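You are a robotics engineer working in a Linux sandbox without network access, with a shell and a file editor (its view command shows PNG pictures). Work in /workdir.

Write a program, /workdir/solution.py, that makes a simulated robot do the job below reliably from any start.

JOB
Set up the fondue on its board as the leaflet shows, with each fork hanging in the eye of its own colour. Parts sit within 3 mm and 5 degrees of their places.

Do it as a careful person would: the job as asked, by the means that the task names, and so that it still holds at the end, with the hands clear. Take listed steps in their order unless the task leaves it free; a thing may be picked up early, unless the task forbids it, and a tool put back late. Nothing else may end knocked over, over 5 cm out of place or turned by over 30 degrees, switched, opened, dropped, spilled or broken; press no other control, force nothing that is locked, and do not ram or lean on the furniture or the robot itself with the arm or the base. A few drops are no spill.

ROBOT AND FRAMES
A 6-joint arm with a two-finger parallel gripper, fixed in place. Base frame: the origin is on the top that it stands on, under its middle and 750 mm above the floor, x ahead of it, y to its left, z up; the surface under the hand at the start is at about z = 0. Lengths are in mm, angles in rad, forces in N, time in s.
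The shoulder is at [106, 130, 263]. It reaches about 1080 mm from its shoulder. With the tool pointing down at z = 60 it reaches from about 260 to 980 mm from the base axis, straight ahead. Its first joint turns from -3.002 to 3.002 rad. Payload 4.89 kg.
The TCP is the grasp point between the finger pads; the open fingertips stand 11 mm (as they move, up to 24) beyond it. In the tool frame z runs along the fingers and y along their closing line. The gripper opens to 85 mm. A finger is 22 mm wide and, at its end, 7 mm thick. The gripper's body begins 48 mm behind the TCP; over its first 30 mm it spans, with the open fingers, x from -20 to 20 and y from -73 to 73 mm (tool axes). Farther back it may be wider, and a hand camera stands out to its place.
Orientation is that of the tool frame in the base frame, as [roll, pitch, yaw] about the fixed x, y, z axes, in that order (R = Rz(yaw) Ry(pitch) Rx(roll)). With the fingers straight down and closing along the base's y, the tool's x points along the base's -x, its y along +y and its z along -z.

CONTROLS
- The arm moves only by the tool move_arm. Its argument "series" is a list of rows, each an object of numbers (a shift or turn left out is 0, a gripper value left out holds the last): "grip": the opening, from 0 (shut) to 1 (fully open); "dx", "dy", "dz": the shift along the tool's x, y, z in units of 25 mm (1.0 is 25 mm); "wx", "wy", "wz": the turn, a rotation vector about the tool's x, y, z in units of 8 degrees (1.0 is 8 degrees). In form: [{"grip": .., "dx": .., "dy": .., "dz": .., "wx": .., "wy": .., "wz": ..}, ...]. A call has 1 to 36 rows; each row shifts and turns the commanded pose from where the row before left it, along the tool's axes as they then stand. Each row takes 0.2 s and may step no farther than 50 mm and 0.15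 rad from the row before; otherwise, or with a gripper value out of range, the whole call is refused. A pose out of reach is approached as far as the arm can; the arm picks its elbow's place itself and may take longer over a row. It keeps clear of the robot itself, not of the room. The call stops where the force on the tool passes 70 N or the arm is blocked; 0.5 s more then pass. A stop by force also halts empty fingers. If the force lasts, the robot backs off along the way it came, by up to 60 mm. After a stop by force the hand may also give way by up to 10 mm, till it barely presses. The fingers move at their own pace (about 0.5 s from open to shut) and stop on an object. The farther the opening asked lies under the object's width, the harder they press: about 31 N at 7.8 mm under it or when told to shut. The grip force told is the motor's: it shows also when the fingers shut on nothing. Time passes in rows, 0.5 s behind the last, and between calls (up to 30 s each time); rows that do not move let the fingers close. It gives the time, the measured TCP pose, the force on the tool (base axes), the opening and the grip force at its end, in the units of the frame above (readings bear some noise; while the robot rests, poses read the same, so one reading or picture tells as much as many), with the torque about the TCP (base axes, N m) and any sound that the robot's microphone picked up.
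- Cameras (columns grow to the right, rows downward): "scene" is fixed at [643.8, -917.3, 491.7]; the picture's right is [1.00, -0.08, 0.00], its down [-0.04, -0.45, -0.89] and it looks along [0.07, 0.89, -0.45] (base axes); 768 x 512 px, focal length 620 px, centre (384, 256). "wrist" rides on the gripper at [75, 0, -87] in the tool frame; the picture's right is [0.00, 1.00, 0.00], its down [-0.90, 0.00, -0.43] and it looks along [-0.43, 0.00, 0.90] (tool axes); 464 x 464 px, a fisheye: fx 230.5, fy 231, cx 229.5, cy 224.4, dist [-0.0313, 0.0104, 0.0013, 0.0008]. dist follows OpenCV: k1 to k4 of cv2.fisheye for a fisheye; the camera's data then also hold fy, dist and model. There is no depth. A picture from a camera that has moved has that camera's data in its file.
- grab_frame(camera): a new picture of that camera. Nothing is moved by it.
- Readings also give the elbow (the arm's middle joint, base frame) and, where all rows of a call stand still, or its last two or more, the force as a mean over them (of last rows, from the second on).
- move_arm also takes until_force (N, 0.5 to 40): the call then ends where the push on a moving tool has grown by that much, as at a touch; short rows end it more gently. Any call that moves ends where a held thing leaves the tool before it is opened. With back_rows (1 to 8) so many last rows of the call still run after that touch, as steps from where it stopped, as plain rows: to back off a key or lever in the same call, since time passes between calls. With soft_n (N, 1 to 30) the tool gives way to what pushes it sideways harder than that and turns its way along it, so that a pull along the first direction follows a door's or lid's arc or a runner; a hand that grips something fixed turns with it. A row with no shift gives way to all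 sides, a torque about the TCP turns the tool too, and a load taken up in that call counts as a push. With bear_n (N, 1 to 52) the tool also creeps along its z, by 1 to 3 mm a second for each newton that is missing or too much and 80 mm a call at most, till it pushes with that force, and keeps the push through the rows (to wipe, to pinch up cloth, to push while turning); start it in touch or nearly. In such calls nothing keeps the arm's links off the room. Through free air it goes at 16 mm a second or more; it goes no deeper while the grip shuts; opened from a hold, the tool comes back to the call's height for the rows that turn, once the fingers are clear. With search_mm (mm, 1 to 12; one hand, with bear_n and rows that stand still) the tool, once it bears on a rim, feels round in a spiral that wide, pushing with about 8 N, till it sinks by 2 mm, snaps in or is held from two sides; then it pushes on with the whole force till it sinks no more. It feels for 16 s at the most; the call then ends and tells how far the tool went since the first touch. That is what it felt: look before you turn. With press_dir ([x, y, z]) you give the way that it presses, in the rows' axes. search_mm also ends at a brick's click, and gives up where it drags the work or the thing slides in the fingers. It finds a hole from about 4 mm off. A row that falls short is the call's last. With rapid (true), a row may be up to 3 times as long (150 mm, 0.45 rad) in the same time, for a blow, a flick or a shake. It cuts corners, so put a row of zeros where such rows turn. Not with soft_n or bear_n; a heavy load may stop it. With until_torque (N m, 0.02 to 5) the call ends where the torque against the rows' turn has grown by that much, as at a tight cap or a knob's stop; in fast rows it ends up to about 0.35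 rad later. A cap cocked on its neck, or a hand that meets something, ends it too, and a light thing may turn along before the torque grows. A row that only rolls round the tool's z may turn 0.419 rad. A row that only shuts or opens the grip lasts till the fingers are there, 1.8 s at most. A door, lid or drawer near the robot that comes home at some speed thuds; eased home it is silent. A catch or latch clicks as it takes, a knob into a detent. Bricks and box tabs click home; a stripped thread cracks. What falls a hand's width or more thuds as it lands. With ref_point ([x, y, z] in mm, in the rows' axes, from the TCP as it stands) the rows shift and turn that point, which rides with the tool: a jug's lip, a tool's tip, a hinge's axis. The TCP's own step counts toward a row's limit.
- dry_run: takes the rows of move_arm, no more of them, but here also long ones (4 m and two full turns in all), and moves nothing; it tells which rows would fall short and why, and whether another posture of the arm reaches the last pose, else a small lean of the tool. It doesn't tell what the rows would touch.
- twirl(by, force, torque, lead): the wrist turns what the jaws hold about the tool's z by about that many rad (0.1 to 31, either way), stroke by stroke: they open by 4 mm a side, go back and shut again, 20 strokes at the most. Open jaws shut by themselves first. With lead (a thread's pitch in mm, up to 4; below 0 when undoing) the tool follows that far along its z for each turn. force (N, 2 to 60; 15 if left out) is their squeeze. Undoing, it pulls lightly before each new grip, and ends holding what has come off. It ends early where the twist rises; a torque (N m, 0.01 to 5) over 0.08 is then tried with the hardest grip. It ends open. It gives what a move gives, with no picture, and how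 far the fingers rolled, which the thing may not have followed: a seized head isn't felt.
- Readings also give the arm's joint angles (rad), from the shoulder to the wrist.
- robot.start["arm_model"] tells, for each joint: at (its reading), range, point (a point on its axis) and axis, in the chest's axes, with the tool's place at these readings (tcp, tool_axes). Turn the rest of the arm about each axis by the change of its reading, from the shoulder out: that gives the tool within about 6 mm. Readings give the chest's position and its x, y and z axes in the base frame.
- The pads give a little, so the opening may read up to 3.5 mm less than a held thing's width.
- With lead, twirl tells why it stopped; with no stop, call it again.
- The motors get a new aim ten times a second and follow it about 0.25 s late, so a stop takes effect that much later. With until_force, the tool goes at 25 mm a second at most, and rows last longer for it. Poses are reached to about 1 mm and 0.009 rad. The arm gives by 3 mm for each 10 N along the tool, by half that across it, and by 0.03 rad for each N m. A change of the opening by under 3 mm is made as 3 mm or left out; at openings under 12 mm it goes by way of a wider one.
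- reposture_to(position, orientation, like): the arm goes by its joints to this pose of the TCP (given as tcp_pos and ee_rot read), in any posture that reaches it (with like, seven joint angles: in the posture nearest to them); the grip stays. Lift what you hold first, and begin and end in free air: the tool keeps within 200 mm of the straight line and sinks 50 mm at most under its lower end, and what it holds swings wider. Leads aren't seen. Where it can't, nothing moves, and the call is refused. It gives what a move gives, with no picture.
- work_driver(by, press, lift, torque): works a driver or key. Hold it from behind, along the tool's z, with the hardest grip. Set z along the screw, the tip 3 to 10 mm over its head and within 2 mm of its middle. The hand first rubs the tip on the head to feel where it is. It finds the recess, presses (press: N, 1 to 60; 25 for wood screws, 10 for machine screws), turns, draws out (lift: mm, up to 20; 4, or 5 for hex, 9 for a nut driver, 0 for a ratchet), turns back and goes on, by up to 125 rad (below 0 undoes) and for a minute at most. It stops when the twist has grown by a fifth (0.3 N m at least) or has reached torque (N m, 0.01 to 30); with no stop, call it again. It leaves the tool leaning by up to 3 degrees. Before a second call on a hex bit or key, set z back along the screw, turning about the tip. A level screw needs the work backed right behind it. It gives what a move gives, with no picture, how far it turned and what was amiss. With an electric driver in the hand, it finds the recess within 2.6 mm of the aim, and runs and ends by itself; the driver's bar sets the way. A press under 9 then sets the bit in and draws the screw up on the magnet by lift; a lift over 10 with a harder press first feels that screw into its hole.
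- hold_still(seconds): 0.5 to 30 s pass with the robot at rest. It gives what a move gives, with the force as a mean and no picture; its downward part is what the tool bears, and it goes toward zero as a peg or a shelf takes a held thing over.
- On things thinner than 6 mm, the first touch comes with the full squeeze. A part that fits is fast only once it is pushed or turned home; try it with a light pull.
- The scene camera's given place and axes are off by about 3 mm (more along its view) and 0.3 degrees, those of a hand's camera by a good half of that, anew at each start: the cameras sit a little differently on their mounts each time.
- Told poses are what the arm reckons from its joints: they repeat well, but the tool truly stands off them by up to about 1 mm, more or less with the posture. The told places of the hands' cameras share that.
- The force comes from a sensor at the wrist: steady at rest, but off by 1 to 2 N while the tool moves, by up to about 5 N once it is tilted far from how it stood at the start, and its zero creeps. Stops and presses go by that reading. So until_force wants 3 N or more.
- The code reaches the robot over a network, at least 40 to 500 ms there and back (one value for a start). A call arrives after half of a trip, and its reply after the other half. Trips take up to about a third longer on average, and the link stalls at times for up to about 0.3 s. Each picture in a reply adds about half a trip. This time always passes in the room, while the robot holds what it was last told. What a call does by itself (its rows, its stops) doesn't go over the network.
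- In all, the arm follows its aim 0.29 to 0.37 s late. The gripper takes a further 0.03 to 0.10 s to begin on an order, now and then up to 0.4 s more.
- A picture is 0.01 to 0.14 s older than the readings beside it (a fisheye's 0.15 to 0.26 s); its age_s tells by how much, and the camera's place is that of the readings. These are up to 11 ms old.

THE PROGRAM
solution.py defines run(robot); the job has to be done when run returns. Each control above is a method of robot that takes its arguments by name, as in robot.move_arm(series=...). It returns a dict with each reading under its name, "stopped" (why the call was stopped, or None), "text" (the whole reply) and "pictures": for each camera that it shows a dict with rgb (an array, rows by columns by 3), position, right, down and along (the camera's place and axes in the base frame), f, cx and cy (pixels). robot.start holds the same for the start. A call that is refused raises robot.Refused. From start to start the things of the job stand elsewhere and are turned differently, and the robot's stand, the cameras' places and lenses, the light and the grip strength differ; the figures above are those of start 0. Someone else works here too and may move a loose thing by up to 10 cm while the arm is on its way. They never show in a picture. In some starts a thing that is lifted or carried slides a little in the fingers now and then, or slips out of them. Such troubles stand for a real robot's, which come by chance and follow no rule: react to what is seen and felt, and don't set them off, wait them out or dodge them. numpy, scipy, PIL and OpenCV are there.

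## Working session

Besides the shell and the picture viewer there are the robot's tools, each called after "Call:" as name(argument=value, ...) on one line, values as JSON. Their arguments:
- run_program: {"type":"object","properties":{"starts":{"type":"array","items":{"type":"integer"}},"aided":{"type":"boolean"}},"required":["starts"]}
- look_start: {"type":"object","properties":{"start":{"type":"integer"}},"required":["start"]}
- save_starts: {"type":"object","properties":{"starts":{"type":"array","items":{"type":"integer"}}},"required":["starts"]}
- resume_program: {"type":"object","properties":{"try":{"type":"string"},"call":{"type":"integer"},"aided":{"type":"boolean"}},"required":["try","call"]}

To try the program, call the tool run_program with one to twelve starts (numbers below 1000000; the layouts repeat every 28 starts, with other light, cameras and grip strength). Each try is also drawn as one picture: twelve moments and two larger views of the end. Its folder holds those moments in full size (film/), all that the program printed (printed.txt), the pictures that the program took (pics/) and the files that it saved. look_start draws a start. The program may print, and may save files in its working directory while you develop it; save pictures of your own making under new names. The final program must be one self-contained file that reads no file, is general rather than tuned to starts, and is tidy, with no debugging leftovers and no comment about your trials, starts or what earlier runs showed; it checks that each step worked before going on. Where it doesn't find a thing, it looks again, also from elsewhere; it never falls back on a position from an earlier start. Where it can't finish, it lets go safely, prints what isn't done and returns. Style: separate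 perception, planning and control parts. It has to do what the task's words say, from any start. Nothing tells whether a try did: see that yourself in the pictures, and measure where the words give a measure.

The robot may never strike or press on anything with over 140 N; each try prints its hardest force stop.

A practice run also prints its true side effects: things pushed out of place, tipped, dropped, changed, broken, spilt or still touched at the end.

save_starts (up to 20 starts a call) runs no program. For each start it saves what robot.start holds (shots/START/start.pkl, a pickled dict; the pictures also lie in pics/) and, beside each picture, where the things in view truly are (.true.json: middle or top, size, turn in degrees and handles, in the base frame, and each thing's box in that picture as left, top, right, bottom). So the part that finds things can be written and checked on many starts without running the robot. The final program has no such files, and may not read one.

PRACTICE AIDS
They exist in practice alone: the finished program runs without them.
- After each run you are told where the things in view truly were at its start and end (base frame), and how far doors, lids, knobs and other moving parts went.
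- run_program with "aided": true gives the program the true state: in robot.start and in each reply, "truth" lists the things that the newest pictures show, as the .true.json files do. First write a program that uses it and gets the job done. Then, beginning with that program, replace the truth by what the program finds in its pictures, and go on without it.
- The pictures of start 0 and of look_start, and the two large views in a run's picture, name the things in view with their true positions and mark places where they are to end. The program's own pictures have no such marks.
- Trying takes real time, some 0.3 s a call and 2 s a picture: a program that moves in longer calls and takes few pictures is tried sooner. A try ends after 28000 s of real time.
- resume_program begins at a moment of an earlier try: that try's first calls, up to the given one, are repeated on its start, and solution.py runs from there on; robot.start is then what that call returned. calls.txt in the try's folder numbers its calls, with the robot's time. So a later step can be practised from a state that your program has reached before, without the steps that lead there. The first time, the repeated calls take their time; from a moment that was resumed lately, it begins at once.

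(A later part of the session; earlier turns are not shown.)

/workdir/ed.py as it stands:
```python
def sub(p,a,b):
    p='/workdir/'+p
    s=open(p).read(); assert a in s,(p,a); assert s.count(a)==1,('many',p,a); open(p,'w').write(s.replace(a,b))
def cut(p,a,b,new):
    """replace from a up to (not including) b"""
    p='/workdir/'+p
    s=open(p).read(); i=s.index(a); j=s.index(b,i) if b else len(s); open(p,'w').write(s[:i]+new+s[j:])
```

```bash
cd /workdir; cat mk.sh; wc -l src/* dev.py ed.py ov.py; cat src/a_head.py src/b_set.py
```

```text
cd /workdir; cat src/*.py > final.py; cat final.py dev.py > lib.py
  164 src/a_head.py
  176 src/b_set.py
   86 src/c0_world.py
  248 src/c1_fit.py
  177 src/c2_find.py
  151 src/d_kin.py
  212 src/e2_grasp.py
   87 src/e_route.py
  161 src/f2_scout.py
  159 src/f_arm.py
  236 src/g_job.py
   94 dev.py
    7 ed.py
   30 ov.py
 1988 total
"""Sets up the fondue set on its board, in the order of the leaflet.

Parts of this file: geometry helpers, the set's measures, perception, planning, control, the job.
Lengths are in mm and angles in rad. A pose is a 4 x 4 matrix in the base frame.
"""
from copy import copy
from dataclasses import dataclass, field
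from itertools import product

import cv2
import numpy as np
from scipy.optimize import linear_sum_assignment
from scipy.sparse.csgraph import dijkstra
from scipy.spatial import ConvexHull
from scipy.spatial.transform import Rotation

# ======================================================================================
# Geometry helpers
# ======================================================================================

X, Y, Z = np.eye(3)
DEG = np.pi / 180
TURN = 2 * np.pi


def unit(v):
    v = np.asarray(v, float)
    return v / (np.linalg.norm(v, axis=-1, keepdims=True) + 1e-12)


def pose(position=(0, 0, 0), rotation=np.eye(3)):
    T = np.eye(4)
    T[:3, :3], T[:3, 3] = rotation, position
    return T


def shift(x=0.0, y=0.0, z=0.0):
    return pose((x, y, z))


def spin(axis, angle):
    return pose(rotation=Rotation.from_rotvec(np.asarray(axis, float) * angle).as_matrix())


def step(delta):
    """The pose made of a shift (first three) and a rotation vector (last three)."""
    return pose(delta[:3], Rotation.from_rotvec(delta[3:]).as_matrix())


def difference(A, B):
    """The shift and rotation vector that lead from A to B, in A's axes."""
    D = inverse(A) @ B
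    return np.r_[D[:3, 3], Rotation.from_matrix(D[:3, :3]).as_rotvec()]


def inverse(T):
    return pose(-T[:3, :3].T @ T[:3, 3], T[:3, :3].T)


def carry(T, points):
    return np.asarray(points, float) @ T[:3, :3].T + T[:3, 3]


def moved(T, by):
    return pose(T[:3, 3] + by, T[:3, :3])


def flat(x, y, z=0.0, yaw=0.0):
    return shift(x, y, z) @ spin(Z, yaw)


def yaw_of(T):
    return np.arctan2(T[1, 0], T[0, 0])


def lean_of(T):
    return np.arccos(np.clip(T[2, 2], -1, 1))


def swing(a, b):
    """The least rotation that turns direction a into b."""
    axis = np.cross(a, b)
    return spin(unit(axis) if np.linalg.norm(axis) > 1e-9 else X, np.arctan2(np.linalg.norm(axis), a @ b))


def wrap(angle, period=TURN):
    return (angle + period / 2) % period - period / 2


def heading(angle):
    return np.stack([np.cos(angle), np.sin(angle), np.zeros_like(angle)], -1)


def hand_down(yaw=0.0, lean=0.0):
    """Fingers down, with the camera looking toward yaw; a positive lean points them away from yaw."""
    return spin(Z, yaw) @ spin(Y, lean + np.pi)


def fingertip(gap):
    """How far the fingertips stand beyond the TCP; the fingers swing on parallel links."""
    return np.sqrt(57.5 ** 2 - (gap / 2 - 5.5) ** 2) - 33.2


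@dataclass
class Box:
    frame: np.ndarray
    low: tuple
    high: tuple

    def placed(self, T):
        return Box(T @ self.frame, self.low, self.high)

    def distance(self, points):
        p = carry(inverse(self.frame), points)
        d = np.maximum(self.low - p, p - self.high)
        return np.linalg.norm(np.maximum(d, 0), axis=-1) + np.minimum(d.max(-1), 0)

    def hides(self, points, eye):
        back = inverse(self.frame)
        p = carry(back, points)
        d = carry(back, eye) - p + 1e-9
        a, b = (self.low - p) / d, (self.high - p) / d
        return np.maximum(np.minimum(a, b).max(-1), 0) < np.minimum(np.maximum(a, b).min(-1), 1)


@dataclass
class Tube:
    """A cylinder round its frame's z axis, hollow if it has a bore."""
    frame: np.ndarray
    radius: float
    low: float
    high: float
    bore: float = -1e3

    def placed(self, T):
        return Tube(T @ self.frame, self.radius, self.low, self.high, self.bore)

    def distance(self, points):
        p = carry(inverse(self.frame), points)
        r = np.hypot(p[..., 0], p[..., 1])
        a = np.maximum(r - self.radius, self.bore - r)
        b = np.maximum(self.low - p[..., 2], p[..., 2] - self.high)
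        return np.hypot(np.maximum(a, 0), np.maximum(b, 0)) + np.minimum(np.maximum(a, b), 0)

    def hides(self, points, eye, skin=0.8):
        back = inverse(self.frame)
        p = carry(back, points)
        d = carry(back, eye) - p + 1e-9
        a, b = (self.low + skin - p[:, 2]) / d[:, 2], (self.high - skin - p[:, 2]) / d[:, 2]
        t0, t1 = np.maximum(np.minimum(a, b), 0), np.minimum(np.maximum(a, b), 1)
        nearest = np.clip(-np.sum(p[:, :2] * d[:, :2], 1) / np.sum(d[:, :2] ** 2, 1), t0, t1)
        r0, r1, rn = (np.linalg.norm(p[:, :2] + t[:, None] * d[:, :2], axis=1) for t in (t0, t1, nearest))
        return (t0 < t1) & (rn < self.radius - skin) & (np.maximum(r0, r1) > self.bore + skin)


def nearest(solids, points):
    """The distance of each point from the nearest of the solids."""
    distance = np.full(points.shape[:-1], np.inf)
    for solid in solids:
        distance = np.minimum(distance, solid.distance(points))
    return distance


ORIGIN = np.eye(4)


# ======================================================================================
# The fondue set: measures, outlines and looks
# ======================================================================================

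# Weights of red, green and blue that make a surface stand out from what lies round it.
BRIGHT, DARK = np.array([0.3, 0.4, 0.3]), np.array([-0.3, -0.4, -0.3])
BRASS, WOOD = np.array([0.4, 0.6, -0.3]), np.array([-0.1, -0.3, -0.6])
CUES = {"red": np.array([0.8, -0.4, -0.4]), "yellow": np.array([0.4, 0.4, -0.8]),
        "green": np.array([-0.6, 1.0, -0.4]), "blue": np.array([-0.7, -0.1, 0.8])}
COLOURS = tuple(CUES)

EDGE = np.dtype([("at", float, 3), ("along", float, 3), ("cap", float, 3), ("wall", float, 3), ("cue", float, 3),
                 ("girth", float), ("either", bool), ("contour", bool)])


def edges(count, **values):
    out = np.zeros(count, EDGE)
    for name, value in values.items():
        out[name] = value
    return out


def rim(radius, z, cue, centre=(0, 0), bore=False, under=False, either=False, contour=False):
    """A round edge between a flat face and a wall. The cue is high on the face's side, or on either side.

    A contour edge counts only where it is seen against the background."""
    count = int(np.clip(2.2 * radius, 18, 90))
    out = heading(np.arange(count) * TURN / count)
    return edges(count, at=out * radius + (*centre, z), along=np.cross(Z, out), cap=-Z if under else Z,
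                 wall=-out if bore else out, cue=cue, either=either, contour=contour)


def border(a, b, cue, count=24):
    """A straight contour edge of a top face that lies to the left of the way from a to b."""
    along = unit(np.subtract(b, a))
    return edges(count, at=np.linspace(a, b, count + 2)[1:-1], along=along, cap=Z, wall=np.cross(along, Z),
                 cue=cue, contour=True)


def rod(a, b, radii, cue, count=12, either=False):
    """Both flanks of a round rod."""
    return np.concatenate([edges(count, at=np.linspace(a, b, count), along=unit(np.subtract(b, a)), cue=cue,
                                 girth=side * np.linspace(*radii, count), either=either) for side in (-1, 1)])


def ring_of_balls(radius, z, size):
    count = max(1, int(np.ceil(TURN * radius / (1.3 * size))))
    return [(*(radius * heading(a)[:2]), z, size) for a in np.arange(count) * TURN / count]


def corner_balls(xs, ys):
    return np.array([(x, y, 0, 0) for x in xs for y in ys], float)


@dataclass
class Shape:
    """A rigid thing in its own frame, which has z up when the thing is in its place."""
    outline: np.ndarray
    solids: list
    balls: np.ndarray  # (x, y, z, radius); they cover a part, and mark the foot of any other thing
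    symmetry: int = 0  # 0 for a round thing, else how many turned poses look the same


BOARD_TOP = 18.0
BURNER, SNUFFER_SEAT = np.array([-60.0, 0.0]), np.array([52.0, -50.0])
LEGS = 58 * heading(np.array([90, 210, 330]) * DEG)[:, :2]
EYES = np.array([(118.0, y, 135.0) for y in (-57, -19, 19, 57)])
HANDLE_TURN = -90 * DEG
LEAFLET_FACE = shift(0, -27, 133) @ spin(X, 62 * DEG)
FORK_HANDLE, FORK_RADIUS, FORK_BLADE, FORK_REST_HEIGHT = 66.0, 7.0, 110.0, 20.0


def brass_ring(centre, outer, inner, z):
    return [rim(outer, z, BRASS, centre), rim(inner, z, BRASS, centre, bore=True)]


def eye_outline(index, colour):
    centre, z = EYES[index, :2], EYES[index, 2] - 1
    return np.concatenate([rim(11.6, z, CUES[colour], centre, contour=True),
                           rim(6.4, z, BRIGHT, centre, bore=True, either=True)])


def printed(*corners):
    """The edge of a picture on the leaflet; the picture lies to the left of the way through these corners."""
    points, normal = carry(LEAFLET_FACE, np.pad(corners, ((0, 0), (0, 1)))), LEAFLET_FACE[:3, 2]
    return np.concatenate([edges(12, at=np.linspace(a, b, 14)[1:-1], along=unit(b - a), cap=normal, cue=DARK,
                                 wall=np.cross(unit(b - a), normal)) for a, b in zip(points, points[1:])])


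def board_shape(eye_colours=()):
    corners = [(-150, -90, 14.5), (150, -90, 14.5), (150, 90, 14.5), (-150, 90, 14.5)]
    outline = [border(corners[i - 1], corners[i], WOOD) for i in range(4)]
    outline += brass_ring(BURNER, 34.1, 31.0, 24) + brass_ring(SNUFFER_SEAT, 26.1, 23.0, 24)
    for leg in LEGS:
        outline += brass_ring(BURNER + leg, 9.7, 6.8, 26)
    outline += [eye_outline(i, colour) for i, colour in enumerate(eye_colours)]
    solids = [Box(ORIGIN, (-149, -89, 0), (149, 89, 13.5))]
    solids += [Tube(shift(*BURNER), 34, 14, 23.5, 31), Tube(shift(*SNUFFER_SEAT), 26, 14, 23.5, 23)]
    solids += [Tube(shift(*(BURNER + leg)), 9.6, 14, 25.5, 6.8) for leg in LEGS]
    solids += [Tube(shift(118, y), 5, 14, 135) for y in (-82, 82)]
    solids += [Tube(shift(*eye[:2]), 11.5, 121, 134, 6.4) for eye in EYES]
    solids += [Box(ORIGIN, (113, y - 8, 123), (123, y + 8, 132)) for y in (-76, -38, 0, 38, 76)]
    return Shape(np.concatenate(outline), solids, corner_balls((-150, 150), (-90, 90)), 1)


def fork_shape(colour):
    """The origin is the handle's shoulder, which comes to rest on the eye; the tines spread along x."""
    cue = CUES[colour]
    outline = [rod((0, 0, 3), (0, 0, 61), (7, 7), cue, 18), rim(7, 0, cue, under=True),
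               rim(5, FORK_HANDLE, cue, contour=True),
               rod((0, 0, -3), (0, 0, -11), (4.7, 4.7), BRIGHT, 5, either=True),
               rod((0, 0, -21), (0, 0, -82), (1.9, 1.9), BRIGHT, 18, either=True),
               rod((0, 0, -91), (0, 0, -103), (3.7, 3.7), BRIGHT, 6, either=True)]
    balls = [(0, 0, z, 8) for z in range(5, 66, 14)] + [(0, 0, -z, 4) for z in range(10, 111, 12)]
    return Shape(np.concatenate(outline), [Tube(ORIGIN, 7, 0, FORK_HANDLE), Tube(ORIGIN, 0.8, -FORK_BLADE, 0)],
                 np.array(balls, float), 1)


SHAPES = {
    "burner cup": Shape(
        np.concatenate([rim(29, 24, BRIGHT, either=True), rim(25.7, 24, BRIGHT, bore=True),
                        rim(25.7, 3.5, BRIGHT)]),
        [Tube(ORIGIN, 29, 0, 24, 25.7)], np.array(ring_of_balls(17, 12, 14))),
    "fuel tin": Shape(
        np.concatenate([rim(20, 40, CUES["blue"]), rim(23.5, 40, BRIGHT, either=True),
                        rim(22.3, 0, DARK, under=True, contour=True)]),
        [Tube(ORIGIN, 22.3, 0, 40), Tube(ORIGIN, 23.5, 34, 40)],
        np.array(ring_of_balls(11, 12, 14) + ring_of_balls(11, 28, 14))),
    "flame ring": Shape(
        np.concatenate([rim(27.3, 15.7, CUES["yellow"], contour=True), rim(10.8, 16, BRASS, bore=True),
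                        rim(28.3, 0, CUES["yellow"], under=True, contour=True)]),
        [Tube(ORIGIN, 27.5, 0, 15.7, 10.8)], np.array(ring_of_balls(19, 8, 10))),
    "snuffer": Shape(
        np.concatenate([rim(8.7, 30, DARK, contour=True), rim(20.3, 8, BRIGHT, either=True),
                        rod((0, 0, 19), (0, 0, 28), (8.8, 8.8), DARK, 5)]),
        [Tube(ORIGIN, 20.3, 0, 8), Tube(ORIGIN, 8.7, 17, 30)], np.array(ring_of_balls(13, 7, 9) + [(0, 0, 22, 11)])),
    "iron stand": Shape(
        np.concatenate([rim(64, 85.5, DARK, contour=True), rim(46, 85.5, DARK, bore=True, contour=True),
                        rim(64, 74.5, DARK, under=True, contour=True),
                        rim(46, 74.5, DARK, bore=True, under=True, contour=True)]
                       + [rod((*leg, 6), (*leg, 70), (4, 4), DARK) for leg in LEGS]),
        [Tube(ORIGIN, 64, 74.5, 85.5, 46)] + [Tube(shift(*leg), 4, 0, 75) for leg in LEGS],
        np.array(ring_of_balls(55, 80, 11) + [(*leg, z, 6) for leg in LEGS for z in range(5, 75, 12)]), 3),
    "fondue pot": Shape(
        np.concatenate([rim(70, 71.5, CUES["red"], contour=True), rim(65, 71.5, CUES["red"], bore=True),
                        rod((78, 0, 56), (124, 0, 60), (8.6, 11.3), CUES["red"], 16)]),
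        [Tube(ORIGIN, 70, 20, 71.5, 65), Tube(ORIGIN, 62, 0, 20),
         Tube(shift(z=58) @ spin(Y, 90 * DEG), 10.5, 70, 131)],
        np.array(ring_of_balls(52, 55, 19) + ring_of_balls(45, 22, 22) + [(x, 0, 58, 13) for x in (82, 100, 119)]), 1),
    "pot lid": Shape(
        np.concatenate([rim(70.8, 9.5, CUES["red"]), rim(12.5, 38, -CUES["red"] + DARK, contour=True),
                        rim(12.5, 27, -CUES["red"] + DARK, under=True, contour=True)]),
        [Tube(ORIGIN, 70.8, 0, 9.5), Tube(ORIGIN, 12.5, 27, 38), Tube(ORIGIN, 6, 10, 27)],
        np.array(ring_of_balls(63, 8, 9) + ring_of_balls(35, 12, 12) + [(0, 0, 28, 14)])),
    **{f"{colour} fork": fork_shape(colour) for colour in COLOURS},
    "fork rest": Shape(edges(0), [Box(ORIGIN, (-63, -72, 0), (107, 72, 5))]
                       + [Box(shift(x), (-5, -72, 0), (5, 72, 24)) for x in (-42, 55)],
                       corner_balls((-63, 107), (-72, 72))),
    "leaflet": Shape(
        np.concatenate([printed((56, -124), (150, -124), (150, -67.5), (56, -67.5), (56, -124)),
                        printed((-100, 39), (105, 39)),
                        printed((-195, 75), (-137, 49), (-105, 80), (-161, 100), (-195, 75))]),
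        [Box(LEAFLET_FACE, (-211, -150, -5), (211, 151, -0.5)), Box(ORIGIN, (-210, -90, 0), (210, 97, 3)),
         Box(ORIGIN, (-115, 14, 0), (115, 97, 180))],
        corner_balls((-210, 210), (-96, 96))),
}
BOARD = "fondue board"
FORKS = [f"{colour} fork" for colour in COLOURS]
STACK = ["burner cup", "fuel tin", "flame ring", "iron stand", "fondue pot", "pot lid"]


def lying(x, y, z, direction):
    """The pose of a fork that lies with its shoulder here and its tines toward direction."""
    return flat(x, y, z, direction - 90 * DEG) @ spin(X, 90 * DEG)
```

```bash
cd /workdir; cat src/c0_world.py src/c1_fit.py
```

```text
@dataclass
class Part:
    """Where a part goes and how it is taken."""
    seat: np.ndarray  # its pose on the board
    entry: float  # how far it sinks from first meeting its seat
    hover: float  # the height over its seat at which it is brought in
    width: float = 0.0  # of what the fingers close on
    height: float = 0.0  # of the pads' lowest corner over the part's foot
    radius: float = 0.0  # of the hold from the part's axis, where it is taken by its wall


PARTS = {
    "burner cup": Part(flat(*BURNER, 18), 7, 45, 58, 11),
    "fuel tin": Part(flat(*BURNER, 22), 20, 55, 48, 25),
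    "flame ring": Part(flat(*BURNER, 50), 12, 48, 57, 3),
    "snuffer": Part(flat(*SNUFFER_SEAT, 18), 7, 45, 18, 15),
    "iron stand": Part(flat(*BURNER, 18), 9, 85, 19.4, 66, 54.3),
    "fondue pot": Part(flat(*BURNER, 97, HANDLE_TURN), 7, 45, 6, 44, 67),
    "pot lid": Part(flat(*BURNER, 162.5), 7, 42, 25.5, 23),
    **{fork: Part(ORIGIN, FORK_BLADE, FORK_BLADE + 28) for fork in FORKS},
}


def misfit(name, A, B):
    """How far apart two poses of a part are: the distance and the greater of the angles that matter."""
    d, shape = difference(A, B), SHAPES[name]
    angle = np.arccos(np.clip(A[:3, 2] @ B[:3, 2], -1, 1))
    if shape.symmetry and name not in FORKS:
        angle = max(angle, abs(wrap(d[5], TURN / shape.symmetry)))
    return np.linalg.norm(d[:3]), angle


class World:
    """Where things are believed to be."""

    def __init__(self):
        self.shapes = {**SHAPES, BOARD: board_shape()}
        self.poses, self.eye_colours, self.seated = {}, [], []
        self.unseen = []  # solids that stand for room in which a thing may be
        self.table = None

    def solids(self, *without):
        return [solid.placed(T) for name, T in self.poses.items() if name not in without
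                for solid in self.shapes[name].solids]

    def seat(self, name):
        if name in FORKS:
            return self.poses[BOARD] @ pose(EYES[self.eye_colours.index(name.split()[0])])
        return self.poses[BOARD] @ PARTS[name].seat

    def forks_on_rest(self):
        return [name for name in FORKS if name in self.poses and abs(self.poses[name][2, 3] - FORK_REST_HEIGHT) < 2
                and abs(self.poses[name][2, 2]) < 0.03]

    def relocate(self, name, T):
        """Notes a thing's new pose; what stands on the board or lies on the fork rest goes along."""
        riders = self.seated if name == BOARD else []
        if name in self.forks_on_rest() and abs(T[2, 3] - FORK_REST_HEIGHT) < 2 and "fork rest" in self.poses:
            if np.linalg.norm(T[:3, 3] - self.poses[name][:3, 3]) > 10:
                riders = ["fork rest", *self.forks_on_rest()]
        self.poses.update({rider: T @ inverse(self.poses[name]) @ self.poses[rider] for rider in riders})
        self.poses[name] = T

    def with_poses(self, changes):
        """A copy in which some things stand elsewhere, or are gone (None)."""
        other = copy(self)
        other.poses = {name: T for name, T in {**self.poses, **changes}.items() if T is not None}
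        return other

    def place_fork_rest(self):
        forks = np.array([self.poses[name] for name in self.forks_on_rest()])
        if len(forks):
            (x, y, _), tines = forks[:, :3, 3].mean(0), -forks[:, :3, 2].sum(0)
            self.poses["fork rest"] = flat(x, y, 0, np.arctan2(tines[1], tines[0]))

    def outline_table(self):
        """The table reaches at least as far as the things that stand on it."""
        feet = [circle(100)]
        for name, T in self.poses.items():
            feet.append(carry(T, self.shapes[name].balls[:, :3])[:, :2])
        self.table = ConvexHull(np.vstack(feet)).equations

    def depth_on_table(self, points):
        return -(points[..., :2] @ self.table[:, :2].T + self.table[:, 2]).max(-1)


# ======================================================================================
# Perception: pictures, and the fit of an outline to their edges
# ======================================================================================

def hand_solids(tool, gap):
    """What the hand hides from its own camera."""
    tip, half = fingertip(gap), gap / 2
    solids = [Box(tool, (-40, -75, -200), (22, 75, tip - 44))]
    for frame in (tool, tool @ spin(Z, np.pi)):
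        solids += [Box(frame, (-12.5, half - 1, tip - 44), (12.5, half + 10, tip + 1.5)),
                   Box(frame, (-20, half - 3, tip - 60), (20, half + 26, tip - 33))]
    return solids


def ramp(value, low, high):
    return np.clip((value - low) / (high - low), 0, 1)


def surface_looks(rgb):
    hue, saturation, value = cv2.split(cv2.cvtColor(cv2.GaussianBlur(rgb, (0, 0), 0.6), cv2.COLOR_RGB2HSV))
    value = value / np.percentile(value, 85)

    def tint(middle, width, vivid):
        return ramp(np.abs(wrap(hue - middle, 360)), width + 4, width - 3) * ramp(saturation, vivid / 2.5, vivid)

    return {"red": tint(-3, 13, 0.3), "yellow": tint(55, 18, 0.3), "green": tint(125, 30, 0.3),
            "blue": tint(214, 22, 0.4), "wood": tint(24, 12, 0.22),
            "dark": ramp(value, 0.8, 0.5), "grey": ramp(saturation, 0.4, 0.15),
            "pale": ramp(value, 0.4, 0.65) * ramp(saturation, 0.35, 0.15)}


class View:
    """One picture with its camera. The mount is the correction of the camera's told place."""

    def __init__(self, picture, tool, gap, mount):
        self.told = pose(picture["position"], Rotation.from_matrix(
            np.column_stack([picture["right"], picture["down"], picture["along"]])).as_matrix())
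        self.lens = {key: picture.get(key) for key in ("f", "fy", "cx", "cy", "dist")}
        self.tool, self.gap, self.mount = tool, gap, mount
        self.hand = hand_solids(tool, gap)
        rgb = np.asarray(picture["rgb"], np.float32)
        self.rgb = np.minimum(rgb * self.white_balance(rgb), 255)
        soft = cv2.GaussianBlur(self.rgb, (0, 0), 0.5)
        self.looks = {}
        self.slopes = [cv2.Scharr(soft, cv2.CV_32F, *order, scale=1 / 32) for order in ((1, 0), (0, 1))]

    @staticmethod
    def white_balance(rgb):
        """Gains that make the pale table grey."""
        pixels = rgb[::3, ::3].reshape(-1, 3)
        high, low = pixels.max(1), pixels.min(1)
        pale = pixels[(high < 250) & (high > 130) & (low > 0.66 * high)]
        if len(pale) < 100:
            return np.ones(3, np.float32)
        white = np.median(pale / pale.mean(1, keepdims=True), 0)
        return (white.max() / white).astype(np.float32)

    @property
    def camera(self):
        return self.told @ self.mount

    def project(self, points):
        p, lens = carry(inverse(self.camera), points), self.lens
        r = np.hypot(p[..., 0], p[..., 1]) + 1e-9
        t = np.arctan2(r, p[..., 2])
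        k = lens["dist"]
        bent = t * (1 + t ** 2 * (k[0] + t ** 2 * (k[1] + t ** 2 * (k[2] + t ** 2 * k[3])))) / r
        return np.stack([lens["f"] * bent * p[..., 0] + lens["cx"], lens["fy"] * bent * p[..., 1] + lens["cy"]], -1)

    def inside(self, pixels):
        return np.linalg.norm(pixels - (self.lens["cx"], self.lens["cy"]), axis=-1) < 0.93 * self.lens["f"]

    def sees(self, points, solids=()):
        seen = self.inside(self.project(points))
        for solid in [*self.hand, *solids]:
            if seen.any():
                seen &= ~solid.hides(points, self.camera[:3, 3])
        return seen

    @staticmethod
    def sample(image, pixels):
        pixels = np.asarray(pixels, np.float32)
        return cv2.remap(image, pixels[..., 0], pixels[..., 1], cv2.INTER_LINEAR)

    def look(self, name):
        """How much each pixel looks like this kind of surface, from 0 to 1; "free" is what the hand doesn't hide."""
        if not self.looks:
            self.looks = surface_looks(self.rgb)
            rows, columns = np.mgrid[:self.rgb.shape[0]:4, :self.rgb.shape[1]:4] + 1.5
            x, y = (columns - self.lens["cx"]) / self.lens["f"], (rows - self.lens["cy"]) / self.lens["fy"]
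            t = np.hypot(x, y)
            t_true = t * (1 - self.lens["dist"][0] * t ** 2)
            rays = np.stack([x * np.sin(t_true) / t, y * np.sin(t_true) / t, np.cos(t_true)], -1)
            free = self.sees(carry(self.camera, 400 * rays.reshape(-1, 3))).reshape(t.shape).astype(np.float32)
            self.looks["free"] = cv2.resize(cv2.erode(free, np.ones((3, 3))), self.rgb.shape[1::-1])
        return self.looks[name]

    def colour_at(self, points):
        return self.sample(self.rgb, self.project(points)[None])[0]


class Trace:
    """The visible part of a shape's outline in one view."""

    def __init__(self, view, shape, T, others=()):
        self.view, e = view, shape.outline
        points = carry(T, e["at"])
        along, cap, wall = (e[key] @ T[:3, :3].T for key in ("along", "cap", "wall"))
        sight = unit(view.camera[:3, 3] - points)
        flank = np.cross(along, sight)
        is_rod = e["girth"] != 0
        points = points + unit(flank) * e["girth"][:, None]
        cap_seen, wall_seen = np.sum(cap * sight, 1) > 0, np.sum(wall * sight, 1) > 0
        outward = np.where(is_rod[:, None], flank * e["girth"][:, None], np.where(cap_seen[:, None], wall, cap))
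        keep = is_rod | np.where(e["contour"], cap_seen != wall_seen, cap_seen | wall_seen)
        keep &= np.linalg.norm(flank, axis=1) > 0.25
        keep &= view.sees(points + 0.7 * sight, [*(s.placed(T) for s in shape.solids), *others])
        self.edges, self.points = e[keep], points[keep]
        self.pixels = view.project(self.points)
        tangent = unit(view.project(self.points + 0.1 * along[keep]) - self.pixels)
        normal = tangent[:, ::-1] * (1, -1)
        away = view.project(self.points + 0.1 * unit(outward[keep])) - self.pixels
        self.normals = normal * np.sign(np.sum(normal * away, 1))[:, None]

    def __len__(self):
        return len(self.points)

    def contrast(self, offsets):
        """The cue's fall across each edge point, at these offsets along its normal, in levels per pixel."""
        at = self.pixels[:, None] + np.asarray(offsets)[None, :, None] * self.normals[:, None]
        dx, dy = (np.einsum("nkc,nc->nk", View.sample(s, at), self.edges["cue"]) for s in self.view.slopes)
        across = -(dx * self.normals[:, :1] + dy * self.normals[:, 1:])
        sideways = np.abs(dx * self.normals[:, 1:] - dy * self.normals[:, :1])
        return np.where(self.edges["either"][:, None], np.abs(across), across) - 0.5 * sideways

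    def match(self, reach):
        """For each point, the offset of the best edge within reach and a weight for it."""
        offsets = np.arange(-reach - 1, reach + 1.01, 0.5)
        c = self.contrast(offsets)
        c = (c[:, :-2] + 2 * c[:, 1:-1] + c[:, 2:]) / 4
        offsets, rows = offsets[1:-1], np.arange(len(c))
        peak = (c[:, 1:-1] >= c[:, :-2]) & (c[:, 1:-1] >= c[:, 2:]) & (c[:, 1:-1] > 1.5)
        merit = peak * np.sqrt(np.abs(c[:, 1:-1])) * np.exp(-0.5 * (offsets[1:-1] / reach) ** 2)
        k = merit.argmax(1) + 1
        before, best, after = c[rows, k - 1], c[rows, k], c[rows, k + 1]
        fine = np.clip(0.25 * (before - after) / (before - 2 * best + after - 1e-6), -0.25, 0.25)
        return offsets[k] + fine, peak.any(1) * best ** 2 / (best ** 2 + 25)

    def motion(self, frame):
        """How each point moves along its normal, in pixels, as it is shifted and turned in this frame."""
        pull = np.stack([np.sum((self.view.project(self.points + 0.1 * axis) - self.pixels) * self.normals, 1)
                         for axis in np.eye(3)], 1) / 0.1
        return np.hstack([pull @ frame[:3, :3], np.cross(self.points - frame[:3, 3], pull) @ frame[:3, :3]])


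@dataclass
class Fit:
    pose: np.ndarray
    support: float  # the share of the visible outline that lies on edges
    points: int

    @property
    def merit(self):
        return self.support * self.points / (self.points + 15)


EDGE_NOISE = 0.9  # px; wide, since neighbouring points err together
ON_TABLE = np.array([20, 20, 0.15, 0.001, 0.001, 0.3])


def robust(offsets, weights, reach):
    return weights / (1 + (offsets / (0.25 + 0.2 * reach)) ** 2) / EDGE_NOISE ** 2


def likeness(views, shape, T, others=(), slack=1.0):
    """A quick measure, 0 to 1, of how well the outline lies on edges at this pose."""
    traces = [t for t in (Trace(view, shape, T, others) for view in views) if len(t)]
    if not traces:
        return 0.0
    c = np.maximum(np.concatenate([t.contrast([-slack, 0, slack]).max(1) for t in traces]), 0)
    return float(np.sum(c / (c + 6)) / (len(c) + 8))


def fit_pose(views, shape, guess, freedom=ON_TABLE, frame=None, others=(), reaches=(4, 3, 2, 1.5, 1.5, 1.5)):
    """Pulls the outline onto the edges. Freedom is the spread of the guess along and about the frame's axes."""
    frame = flat(*guess[:3, 3]) if frame is None else frame
    delta = np.zeros(6)

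    def current():
        return frame @ step(delta) @ inverse(frame) @ guess

    for reach in reaches:
        H, g = np.diag(freedom ** -2.0), -delta * freedom ** -2.0
        for view in views:
            trace = Trace(view, shape, current(), others)
            if len(trace):
                offsets, weights = trace.match(reach)
                J = trace.motion(moved(frame, frame[:3, :3] @ delta[:3]))
                Jw = J.T * robust(offsets, weights, reach)
                H, g = H + Jw @ J, g + Jw @ offsets
        delta += np.linalg.solve(H, g)
    matches = [t.match(1.5) for t in (Trace(view, shape, current(), others) for view in views) if len(t)]
    count = sum(len(offsets) for offsets, _ in matches)
    hits = sum(np.sum((np.abs(offsets) < 0.9) * weights) for offsets, weights in matches)
    return Fit(current(), hits / max(count, 1), count)


def calibrate(views, shape, guess, others=()):
    """Finds the camera's mount together with the pose of a thing on the table; the views share the mount."""
    mount, mount_error, T = views[0].mount, np.zeros(6), guess
    spread = np.r_[ON_TABLE, 2.0, 2.0, 2.5, 0.004, 0.004, 0.004, np.full(3 * len(views), 0.35)]
    sways = np.zeros((len(views), 3))
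    for reach in (4, 3, 3, 2, 2, 1.5, 1.5, 1.5):
        H = np.diag(spread ** -2.0)
        g = -np.r_[0, 0, T[2, 3] - guess[2, 3], 0, 0, 0, mount_error, sways.ravel()] * spread ** -2.0
        frame = flat(*T[:3, 3])
        for i, view in enumerate(views):
            trace = Trace(view, shape, moved(T, sways[i]), others)
            if len(trace):
                offsets, weights = trace.match(reach)
                J = np.zeros((len(trace), len(spread)))
                J[:, :6], J[:, 6:12] = trace.motion(frame), -trace.motion(view.camera)
                J[:, 12 + 3 * i:15 + 3 * i] = J[:, :3]
                Jw = J.T * robust(offsets, weights, reach)
                H, g = H + Jw @ J, g + Jw @ offsets
        delta = np.linalg.solve(H, g)
        T = frame @ step(delta[:6] * (1, 1, 1, 0, 0, 1)) @ inverse(frame) @ T
        mount_error += delta[6:12]
        sways += delta[12:].reshape(-1, 3)
        mount[:] = step(mount_error)
    return T


def pooled_support(view, world, names):
    """The share of these things' visible outlines that lies on edges, and the count of their points."""
    traces = [Trace(view, world.shapes[name], world.poses[name], world.solids(name)) for name in names]
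    hits = [(np.abs(offsets) < 1.6) * weights for offsets, weights in (t.match(2) for t in traces if len(t))]
    count = sum(map(len, hits))
    return sum(map(np.sum, hits)) / max(count, 1), count


def find_slide(view, shape, T, directions):
    """The pose of a held thing that may have slid from T along one of these directions."""
    options = [(distance, moved(T, distance * way)) for way in directions for distance in np.arange(1.5, 26, 0.75)]
    scores = [likeness([view], shape, option, slack=0.5) - 0.002 * distance for distance, option in options]
    return options[np.argmax(scores)][1] if max(scores) > 1.12 * likeness([view], shape, T, slack=0.5) else T
```

```bash
cd /workdir; cat src/c2_find.py src/d_kin.py
```

```text
# ======================================================================================
# Perception: finding things
# ======================================================================================

class Floorplan:
    """What several views show, laid on level planes and seen from above."""

    def __init__(self, views, low, high, cell):
        self.views, self.low, self.cell = views, np.array(low[:2], float), cell
        self.size = tuple(int(n) for n in 4 * np.ceil((np.array(high[:2]) - self.low) / cell / 4))
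        self.maps = {}

    def layers(self, z):
        """Each view with the pixel and the weight of each cell of the plane at this height."""
        x, y = np.meshgrid(*(self.low[i] + self.cell * (np.arange(0, self.size[i], 4) + 1.5) for i in (0, 1)))
        points = np.stack([x, y, np.full_like(x, z)], -1)
        for view in self.views:
            sight = view.camera[:3, 3] - points
            weight = np.clip(sight[..., 2], 0, None) * 400 ** 3 / np.linalg.norm(sight, axis=-1) ** 4
            pixels = cv2.resize(view.project(points).astype(np.float32), self.size)
            yield view, pixels, cv2.resize(weight.astype(np.float32), self.size) * view.sample(view.look("free"), pixels)

    def blend(self, key, z, draw, unseen):
        if (key, z) not in self.maps:
            total, weights = 0.004 * unseen, 0.004
            for view, pixels, weight in self.layers(z):
                total, weights = total + weight * draw(view, pixels), weights + weight
            self.maps[key, z] = total / weights
        return self.maps[key, z]

    def look(self, name, z):
        return self.blend(name, z, lambda view, pixels: view.sample(view.look(name), pixels), 0.3)

    def slope(self, cue, either, z):
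        """The cue's gradient as complex numbers of size up to one; their angle is doubled where the sign is free."""
        def draw(view, pixels):
            image = cv2.GaussianBlur(view.sample(view.rgb @ np.float32(cue), pixels), (0, 0), 0.7)
            g = (cv2.Sobel(image, cv2.CV_32F, 1, 0) + 1j * cv2.Sobel(image, cv2.CV_32F, 0, 1)) / 8
            return g * g / (np.abs(g) ** 2 + 36) if either else -g / np.sqrt(np.abs(g) ** 2 + 36)
        return self.blend((tuple(cue), either), z, draw, 0.0)

    def gather(self, image, offsets, weights):
        """For each cell, the weighted sum of the image at these offsets from it."""
        cells = np.round(offsets / self.cell).astype(int)
        pad = np.abs(cells).max()
        image, total = np.pad(image, pad, mode="edge"), 0
        for (i, j), weight in zip(cells + pad, weights):
            total = total + weight * image[j:j + self.size[1], i:i + self.size[0]]
        return total


def circle(*radii):
    return np.vstack([r * heading(np.arange(n) * TURN / n)[:, :2] for r in radii for n in [int(min(r, 14)) + 4]])


def lattice(xs, ys):
    return np.array([(x, y) for x in xs for y in ys], float)


def on_leaflet(look, up, *across):
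    _, y, z = carry(LEAFLET_FACE, (0, up, 0))
    return look, round(z), lattice(across, [y])


def fork_signs(colour):
    return [(colour, 0, lattice(range(-58, -5, 8), [-2, 2])), ("not " + colour, 0, lattice(range(-58, -5, 16), [-14, 14])),
            ("not " + colour, 0, lattice([-76, 10], [-3, 3]))]


# What a thing shows from above: kinds of surface, each at a height and at points round the thing's origin.
SIGNS = {
    "fondue board": [("wood", 16, lattice(range(-135, 136, 45), [-78, -30, 30, 78])),
                     ("not wood", 16, lattice(range(-120, 121, 40), [-108, 108])),
                     ("not wood", 16, lattice([-168, 168], range(-60, 61, 30)))],
    "leaflet": [on_leaflet("red", -88, -118, -106, 75, 93), on_leaflet("dark", -88, -112, 84, 115, 130),
                on_leaflet("pale", -88, -175, -20, 10, 35, 175), on_leaflet("not pale", 62, -150, -80, -20, 20, 85),
                on_leaflet("pale", 134, -20, 30, 80, 130)],
    "burner cup": [("grey", 24, circle(12, 24)), ("pale", 0, circle(42))],
    "fuel tin": [("blue", 40, circle(6, 15)), ("not blue", 40, circle(32))],
    "flame ring": [("yellow", 16, circle(16, 24)), ("not yellow", 16, circle(4, 37))],
    "snuffer": [("dark", 27, circle(3)), ("not dark", 9, circle(16)), ("grey", 9, circle(16))],
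    "iron stand": [("dark", 85, circle(55)), ("grey", 85, circle(55)), ("not dark", 85, circle(34, 74))],
    "fondue pot": [("red", 70, circle(68)), ("not red", 70, circle(25, 55))],
    "pot lid": [("red", 12, circle(35, 50, 64)), ("not red", 12, circle(82)), ("not red", 36, circle(5))],
    **{f"{colour} fork": fork_signs(colour) for colour in COLOURS},
}
TURN_STEPS = {"fondue board": np.arange(0, 180, 4) * DEG, "leaflet": np.arange(0, 360, 4) * DEG,
              **{f"{colour} fork": np.arange(0, 180, 7.5) * DEG for colour in COLOURS}}


def sign_score(plan, name, z, yaw):
    turn, score = spin(Z, yaw)[:2, :2], 1.0
    for look, height, points in SIGNS[name]:
        image = plan.look(look.split()[-1], z + height)
        share = plan.gather(image, points @ turn.T, np.full(len(points), np.float32(1 / len(points))))
        score = score * (0.03 + 0.97 * (1 - share if look.startswith("not") else share))
    return score


def rim_score(plan, shape, z):
    """How well the shape's level, upward-facing rims lie on edges."""
    e = shape.outline[(shape.outline["girth"] == 0) & (shape.outline["cap"][:, 2] > 0)]
    kinds = np.column_stack([e["cue"], e["either"], e["at"][:, 2]])
    total = 0
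    for kind in np.unique(kinds, axis=0):
        group = e[(kinds == kind).all(1)]
        out = (group["wall"][:, 0] - 1j * group["wall"][:, 1]).astype(np.complex64)
        total = total + plan.gather(plan.slope(kind[:3], bool(kind[3]), z + kind[4]), group["at"][:, :2],
                                    out ** 2 if kind[3] else out).real
    return np.maximum(total / len(e), 0)


def candidates(plan, name, z=0.0, count=3):
    """The likeliest (score, x, y, yaw) of a thing whose origin is at this height."""
    best, best_yaw = np.zeros(plan.size[::-1]), np.zeros(plan.size[::-1])
    for yaw in TURN_STEPS.get(name, [0.0]):
        score = sign_score(plan, name, z, yaw)
        best_yaw[score > best] = yaw
        best = np.maximum(best, score)
    if name not in TURN_STEPS:
        best = np.sqrt(best) * rim_score(plan, SHAPES[name], z)
    best = cv2.GaussianBlur(best, (0, 0), 1.2 if name in TURN_STEPS else 0.5)
    found = []
    for _ in range(count):
        j, i = np.unravel_index(best.argmax(), best.shape)
        found.append((float(best[j, i]), *(plan.low + plan.cell * np.array([i, j])), best_yaw[j, i]))
        cv2.circle(best, (int(i), int(j)), int(35 / plan.cell), 0, -1)
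    return found


def best_views(views, point, count=4):
    """The nearest of the views that have this point in sight."""
    seeing = [view for view in views if view.sees(np.array([point]))[0]]
    return sorted(seeing, key=lambda view: np.linalg.norm(view.camera[:3, 3] - point))[:count]


def fits_at(views, world, name, x, y, z, yaw):
    """Fits of a thing that begin at a candidate; they try the turns that the signs leave open."""
    shape, others = world.shapes[name], world.solids(name)
    views = best_views(views, np.array([x, y, z + 20]), 6 if name in (BOARD, "leaflet") else 4)
    if name in FORKS:
        guesses = [lying(x, y, z, yaw), lying(*((x, y, z) - FORK_HANDLE * heading(yaw)), yaw + np.pi)]
    elif name == BOARD:
        guesses = [flat(x, y, z, yaw), flat(x, y, z, yaw + np.pi)]
    elif name in PARTS and shape.symmetry:
        T = fit_pose(views, shape, flat(x, y, z), others=others).pose
        guesses = [max((T @ spin(Z, turn) for turn in np.arange(0, TURN / shape.symmetry, 5 * DEG)),
                       key=lambda guess: likeness(views, shape, guess, others))]
    else:
        guesses = [flat(x, y, z, yaw)]
    return [fit_pose(views, shape, guess, others=others) for guess in guesses]


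def overlaps(world, name, T):
    """Whether a part at this pose would be inside another thing."""
    balls = world.shapes[name].balls
    return name in PARTS and (nearest(world.solids(name), carry(T, balls[:, :3])) < 0.15 * balls[:, 3]).mean() > 0.1


def find(plan, world, name, levels=(0.0,)):
    """Fits of a thing that stands at one of these heights in the floorplan; the best come first."""
    fits = [fit for z in levels for _, x, y, yaw in candidates(plan, name, z, 4)
            for fit in fits_at(plan.views, world, name, x, y, z, yaw) if not overlaps(world, name, fit.pose)]
    return sorted(fits, key=lambda fit: -fit.merit)


def read_eye_colours(views, board):
    """The colours of the board's eyes, in their order along it."""
    score = np.zeros((len(EYES), len(COLOURS)))
    for i, eye in enumerate(EYES):
        points = carry(board, eye + np.pad(circle(9.5), ((0, 0), (0, 1))) - 2 * Z)
        for view in views:
            pixels, seen = view.project(points)[None], view.sees(points)
            score[i] += [np.sum(view.sample(view.look(colour), pixels)[0] * seen) for colour in COLOURS]
    return [COLOURS[k] for k in linear_sum_assignment(score, maximize=True)[1]]


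# ======================================================================================
# Planning: kinematics and clearance
# ======================================================================================

class Kinematics:
    """Closed-form kinematics of the arm, for many postures at once."""

    def __init__(self, start):
        model = start["arm_model"]
        at, points = np.array(model["at"]), np.array(model["point"])
        side, reach = heading(at[0] + np.pi / 2), np.array(model["axis"][5])

        def in_plane(v):
            return np.linalg.norm(v - side * (v @ side))

        self.base = points[0] + start["chest position"]
        self.upper = in_plane(points[3] - points[1])
        self.fore = in_plane(points[4] - points[3])
        self.offset = (points[5] - points[0]) @ side
        self.link = abs((points[6] - points[5]) @ reach)
        self.tool = (model["tcp"] - points[5]) @ model["axis"][6]
        self.limits = np.delete(np.array(model["range"]), 2, axis=0)

    def links(self, q):
        """For postures (n, 6): the sideways axis, elbow, three wrist points and tool poses."""
        q = np.atleast_2d(q)
        out, side = heading(q[:, 0]), heading(q[:, 0] + np.pi / 2)

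        def raised(angle):
            return np.sin(angle)[:, None] * out + np.cos(angle)[:, None] * Z

        pitch = q[:, 1] + q[:, 2] - q[:, 3]
        link = raised(pitch + np.pi / 2)
        elbow = self.base + self.upper * raised(q[:, 1])
        first = elbow + self.fore * raised(q[:, 1] + q[:, 2])
        second = first + self.offset * side
        third = second + self.link * link
        z = np.cos(q[:, 4:5]) * side - np.sin(q[:, 4:5]) * raised(pitch)
        x = -np.cos(q[:, 5:6]) * link - np.sin(q[:, 5:6]) * np.cross(z, link)
        T = np.tile(np.eye(4), (len(q), 1, 1))
        T[:, :3] = np.stack([x, np.cross(z, x), z, third + self.tool * z], -1)
        return side, elbow, first, second, third, T

    def forward(self, q):
        return self.links(q)[-1]

    def solve(self, T):
        """Postures for poses (n, 4, 4), with the elbow up and the wrist bent as at the start; NaN where none is."""
        T = np.asarray(T).reshape(-1, 4, 4)
        x, z = T[:, :3, 0], T[:, :3, 2]
        centre = T[:, :3, 3] - self.tool * z - self.base
        with np.errstate(invalid="ignore", divide="ignore"):
            q1 = np.arctan2(centre[:, 1], centre[:, 0]) - np.arcsin(self.offset / np.hypot(*centre[:, :2].T))
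            out, side = heading(q1), heading(q1 + np.pi / 2)
            q5 = np.arccos(np.sum(side * z, 1))
            pitch = np.arctan2(-np.sum(z * out, 1), -z[:, 2])
            link = np.cos(pitch)[:, None] * out - np.sin(pitch)[:, None] * Z
            first = centre - self.link * link
            a, b = np.sum(first * out, 1), first[:, 2]
            q3 = np.arccos((a * a + b * b - self.upper ** 2 - self.fore ** 2) / (2 * self.upper * self.fore))
        q2 = np.arctan2(a, b) - np.arctan2(self.fore * np.sin(q3), self.upper + self.fore * np.cos(q3))
        q6 = np.arctan2(-np.sum(x * np.cross(z, link), 1), -np.sum(x * link, 1))
        middle = self.limits.mean(1)
        return middle + wrap(np.stack([q1, q2, q3, q2 + q3 - pitch, q5, q6], 1) - middle)

    def slack(self, q):
        """The angle left to the nearest joint limit or stretched-out posture."""
        room = np.minimum(q - self.limits[:, 0], self.limits[:, 1] - q)
        room[..., 2] = np.minimum(room[..., 2], q[..., 2] - 0.10)
        return np.nan_to_num(np.minimum(room.min(-1), np.abs(q[..., 4]) - 0.25), nan=-1.0)


def finger_balls(gap):
    """Balls (x, y, z, radius) in the tool frame that cover the finger pads."""
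    tip = fingertip(gap)
    return np.array([(x, s * (gap / 2 + 4), tip - back, 5) for s in (-1, 1) for x in (-6.5, 6.5)
                     for back in (5, 15, 26)])


def hand_balls(gap):
    """Balls that cover the finger links, the gripper's body and its camera."""
    tip = fingertip(gap)
    balls = [(0, 0, z, 40) for z in (-105, -130, -155)] + [(81, 0, -98, 22), (54, 0, -114, 18), (-30, 0, -105, 22)]
    for s in (-1, 1):
        balls += [(x, s * (gap / 2 + 8), tip - 36, 9) for x in (-6, 6)]
        balls += [(0, s * (gap / 2 + 10), tip - 53, 18), (0, s * (36 + gap / 4), -62, 19), (0, s * 18, -70, 24),
                  (0, s * (42 + gap / 5), -86, 14)]
    return np.array(balls, float)


ROBOT_PLATE = [Box(ORIGIN, (-125, -218, 55), (152, 115, 104)), Tube(ORIGIN, 105, 0, 60)]
ROBOT_COLUMNS = [Tube(shift(60), 76, 100, 200), Tube(shift(60), 62, 200, 330), Tube(shift(-85, -175), 50, 100, 1200)]


def segment_distance(points, a, b):
    """Distances of points (n, m, 3) from the segments a to b (n, 3)."""
    ab = (b - a)[:, None]
    p = points - a[:, None]
    t = np.clip(np.sum(p * ab, -1) / np.sum(ab * ab, -1), 0, 1)
    return np.linalg.norm(p - t[..., None] * ab, axis=-1)


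class Clearance:
    """How far the arm, the hand and a load stay beyond their safe distances from everything."""
    ARM_MARGINS = np.array([10, 26, 13])  # upper arm, forearm, wrist
    HAND_MARGIN, FINGER_MARGIN, LOAD_MARGIN, PLATE_MARGIN, SELF_MARGIN = 5, 1, 12, 14, 30

    def __init__(self, kinematics, solids):
        self.kin, self.solids = kinematics, list(solids)

    def arm_balls(self, q):
        """Centres and radii of balls that cover the upper arm, the forearm and the wrist, and which link each is on."""
        side, elbow, first, second, third, T = self.kin.links(q)
        base, link, z = self.kin.base, unit(third - second), T[:, :3, 2]
        balls = [(base + (elbow - base) * t + 138 * side, 52, 0) for t in np.arange(0.3, 1, 0.1)]
        balls += [(elbow + side * d, 58, 0) for d in (0, 45, 90, 135, 160)]
        balls += [(elbow + (first - elbow) * t + 7 * side, 42, 1) for t in np.arange(0.13, 0.98, 0.07)]
        balls += [(first + side * d, 42, 2) for d in (-13, 15, 43, 71, 100)]
        balls += [(second + link * d, 42, 2) for d in (-20, 8, 36, 64)]
        balls += [(third + z * d, 42, 2) for d in (-20, 6, 32, 58)]
        centres, radii, links = zip(*balls)
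        return np.stack(centres, 1), np.array(radii, float), np.array(links), (side, elbow, first, T)

    def __call__(self, q, gap, load=None):
        """The least spare distance for each of the postures q; below zero is too close."""
        arm, arm_radii, links, (side, elbow, first, T) = self.arm_balls(q)
        groups = [(hand_balls(gap), self.HAND_MARGIN), (finger_balls(gap), self.FINGER_MARGIN)]
        if load is not None:
            groups.append((load, self.LOAD_MARGIN))
        local = np.vstack([balls for balls, _ in groups])
        riding = np.einsum("nij,mj->nmi", T[:, :3, :3], local[:, :3]) + T[:, None, :3, 3]
        centres, radii = np.concatenate([arm, riding], 1), np.r_[arm_radii, local[:, 3]]
        margins = np.concatenate([self.ARM_MARGINS[links]] + [np.full(len(g), m) for g, m in groups])
        links = np.r_[links, np.full(len(local), 3)]
        is_pad = margins == self.FINGER_MARGIN

        things = np.where(is_pad, centres[..., 2] + 40, centres[..., 2])
        low = centres[..., 2] - radii < 340
        things[low] = np.minimum(things[low], nearest(self.solids, centres[low]))
        spare = (things - radii - margins) * np.where(is_pad, 5, 1)

        base = np.broadcast_to(self.kin.base, side.shape)
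        plate = nearest(ROBOT_PLATE, centres) - self.PLATE_MARGIN
        column = np.minimum(nearest(ROBOT_COLUMNS, centres), segment_distance(centres, base, base + 140 * side) - 62)
        upper = segment_distance(centres, base + 138 * side, elbow + 138 * side) - 52
        fore = segment_distance(centres, elbow + 7 * side, first + 7 * side) - 42
        itself = np.min([np.where(links > k, distance, np.inf) for k, distance in enumerate((column, upper, fore))], 0)
        itself -= np.where(margins == self.LOAD_MARGIN, self.LOAD_MARGIN, self.SELF_MARGIN)
        return np.minimum(spare, np.minimum(plate, itself) - radii).min(1)
```

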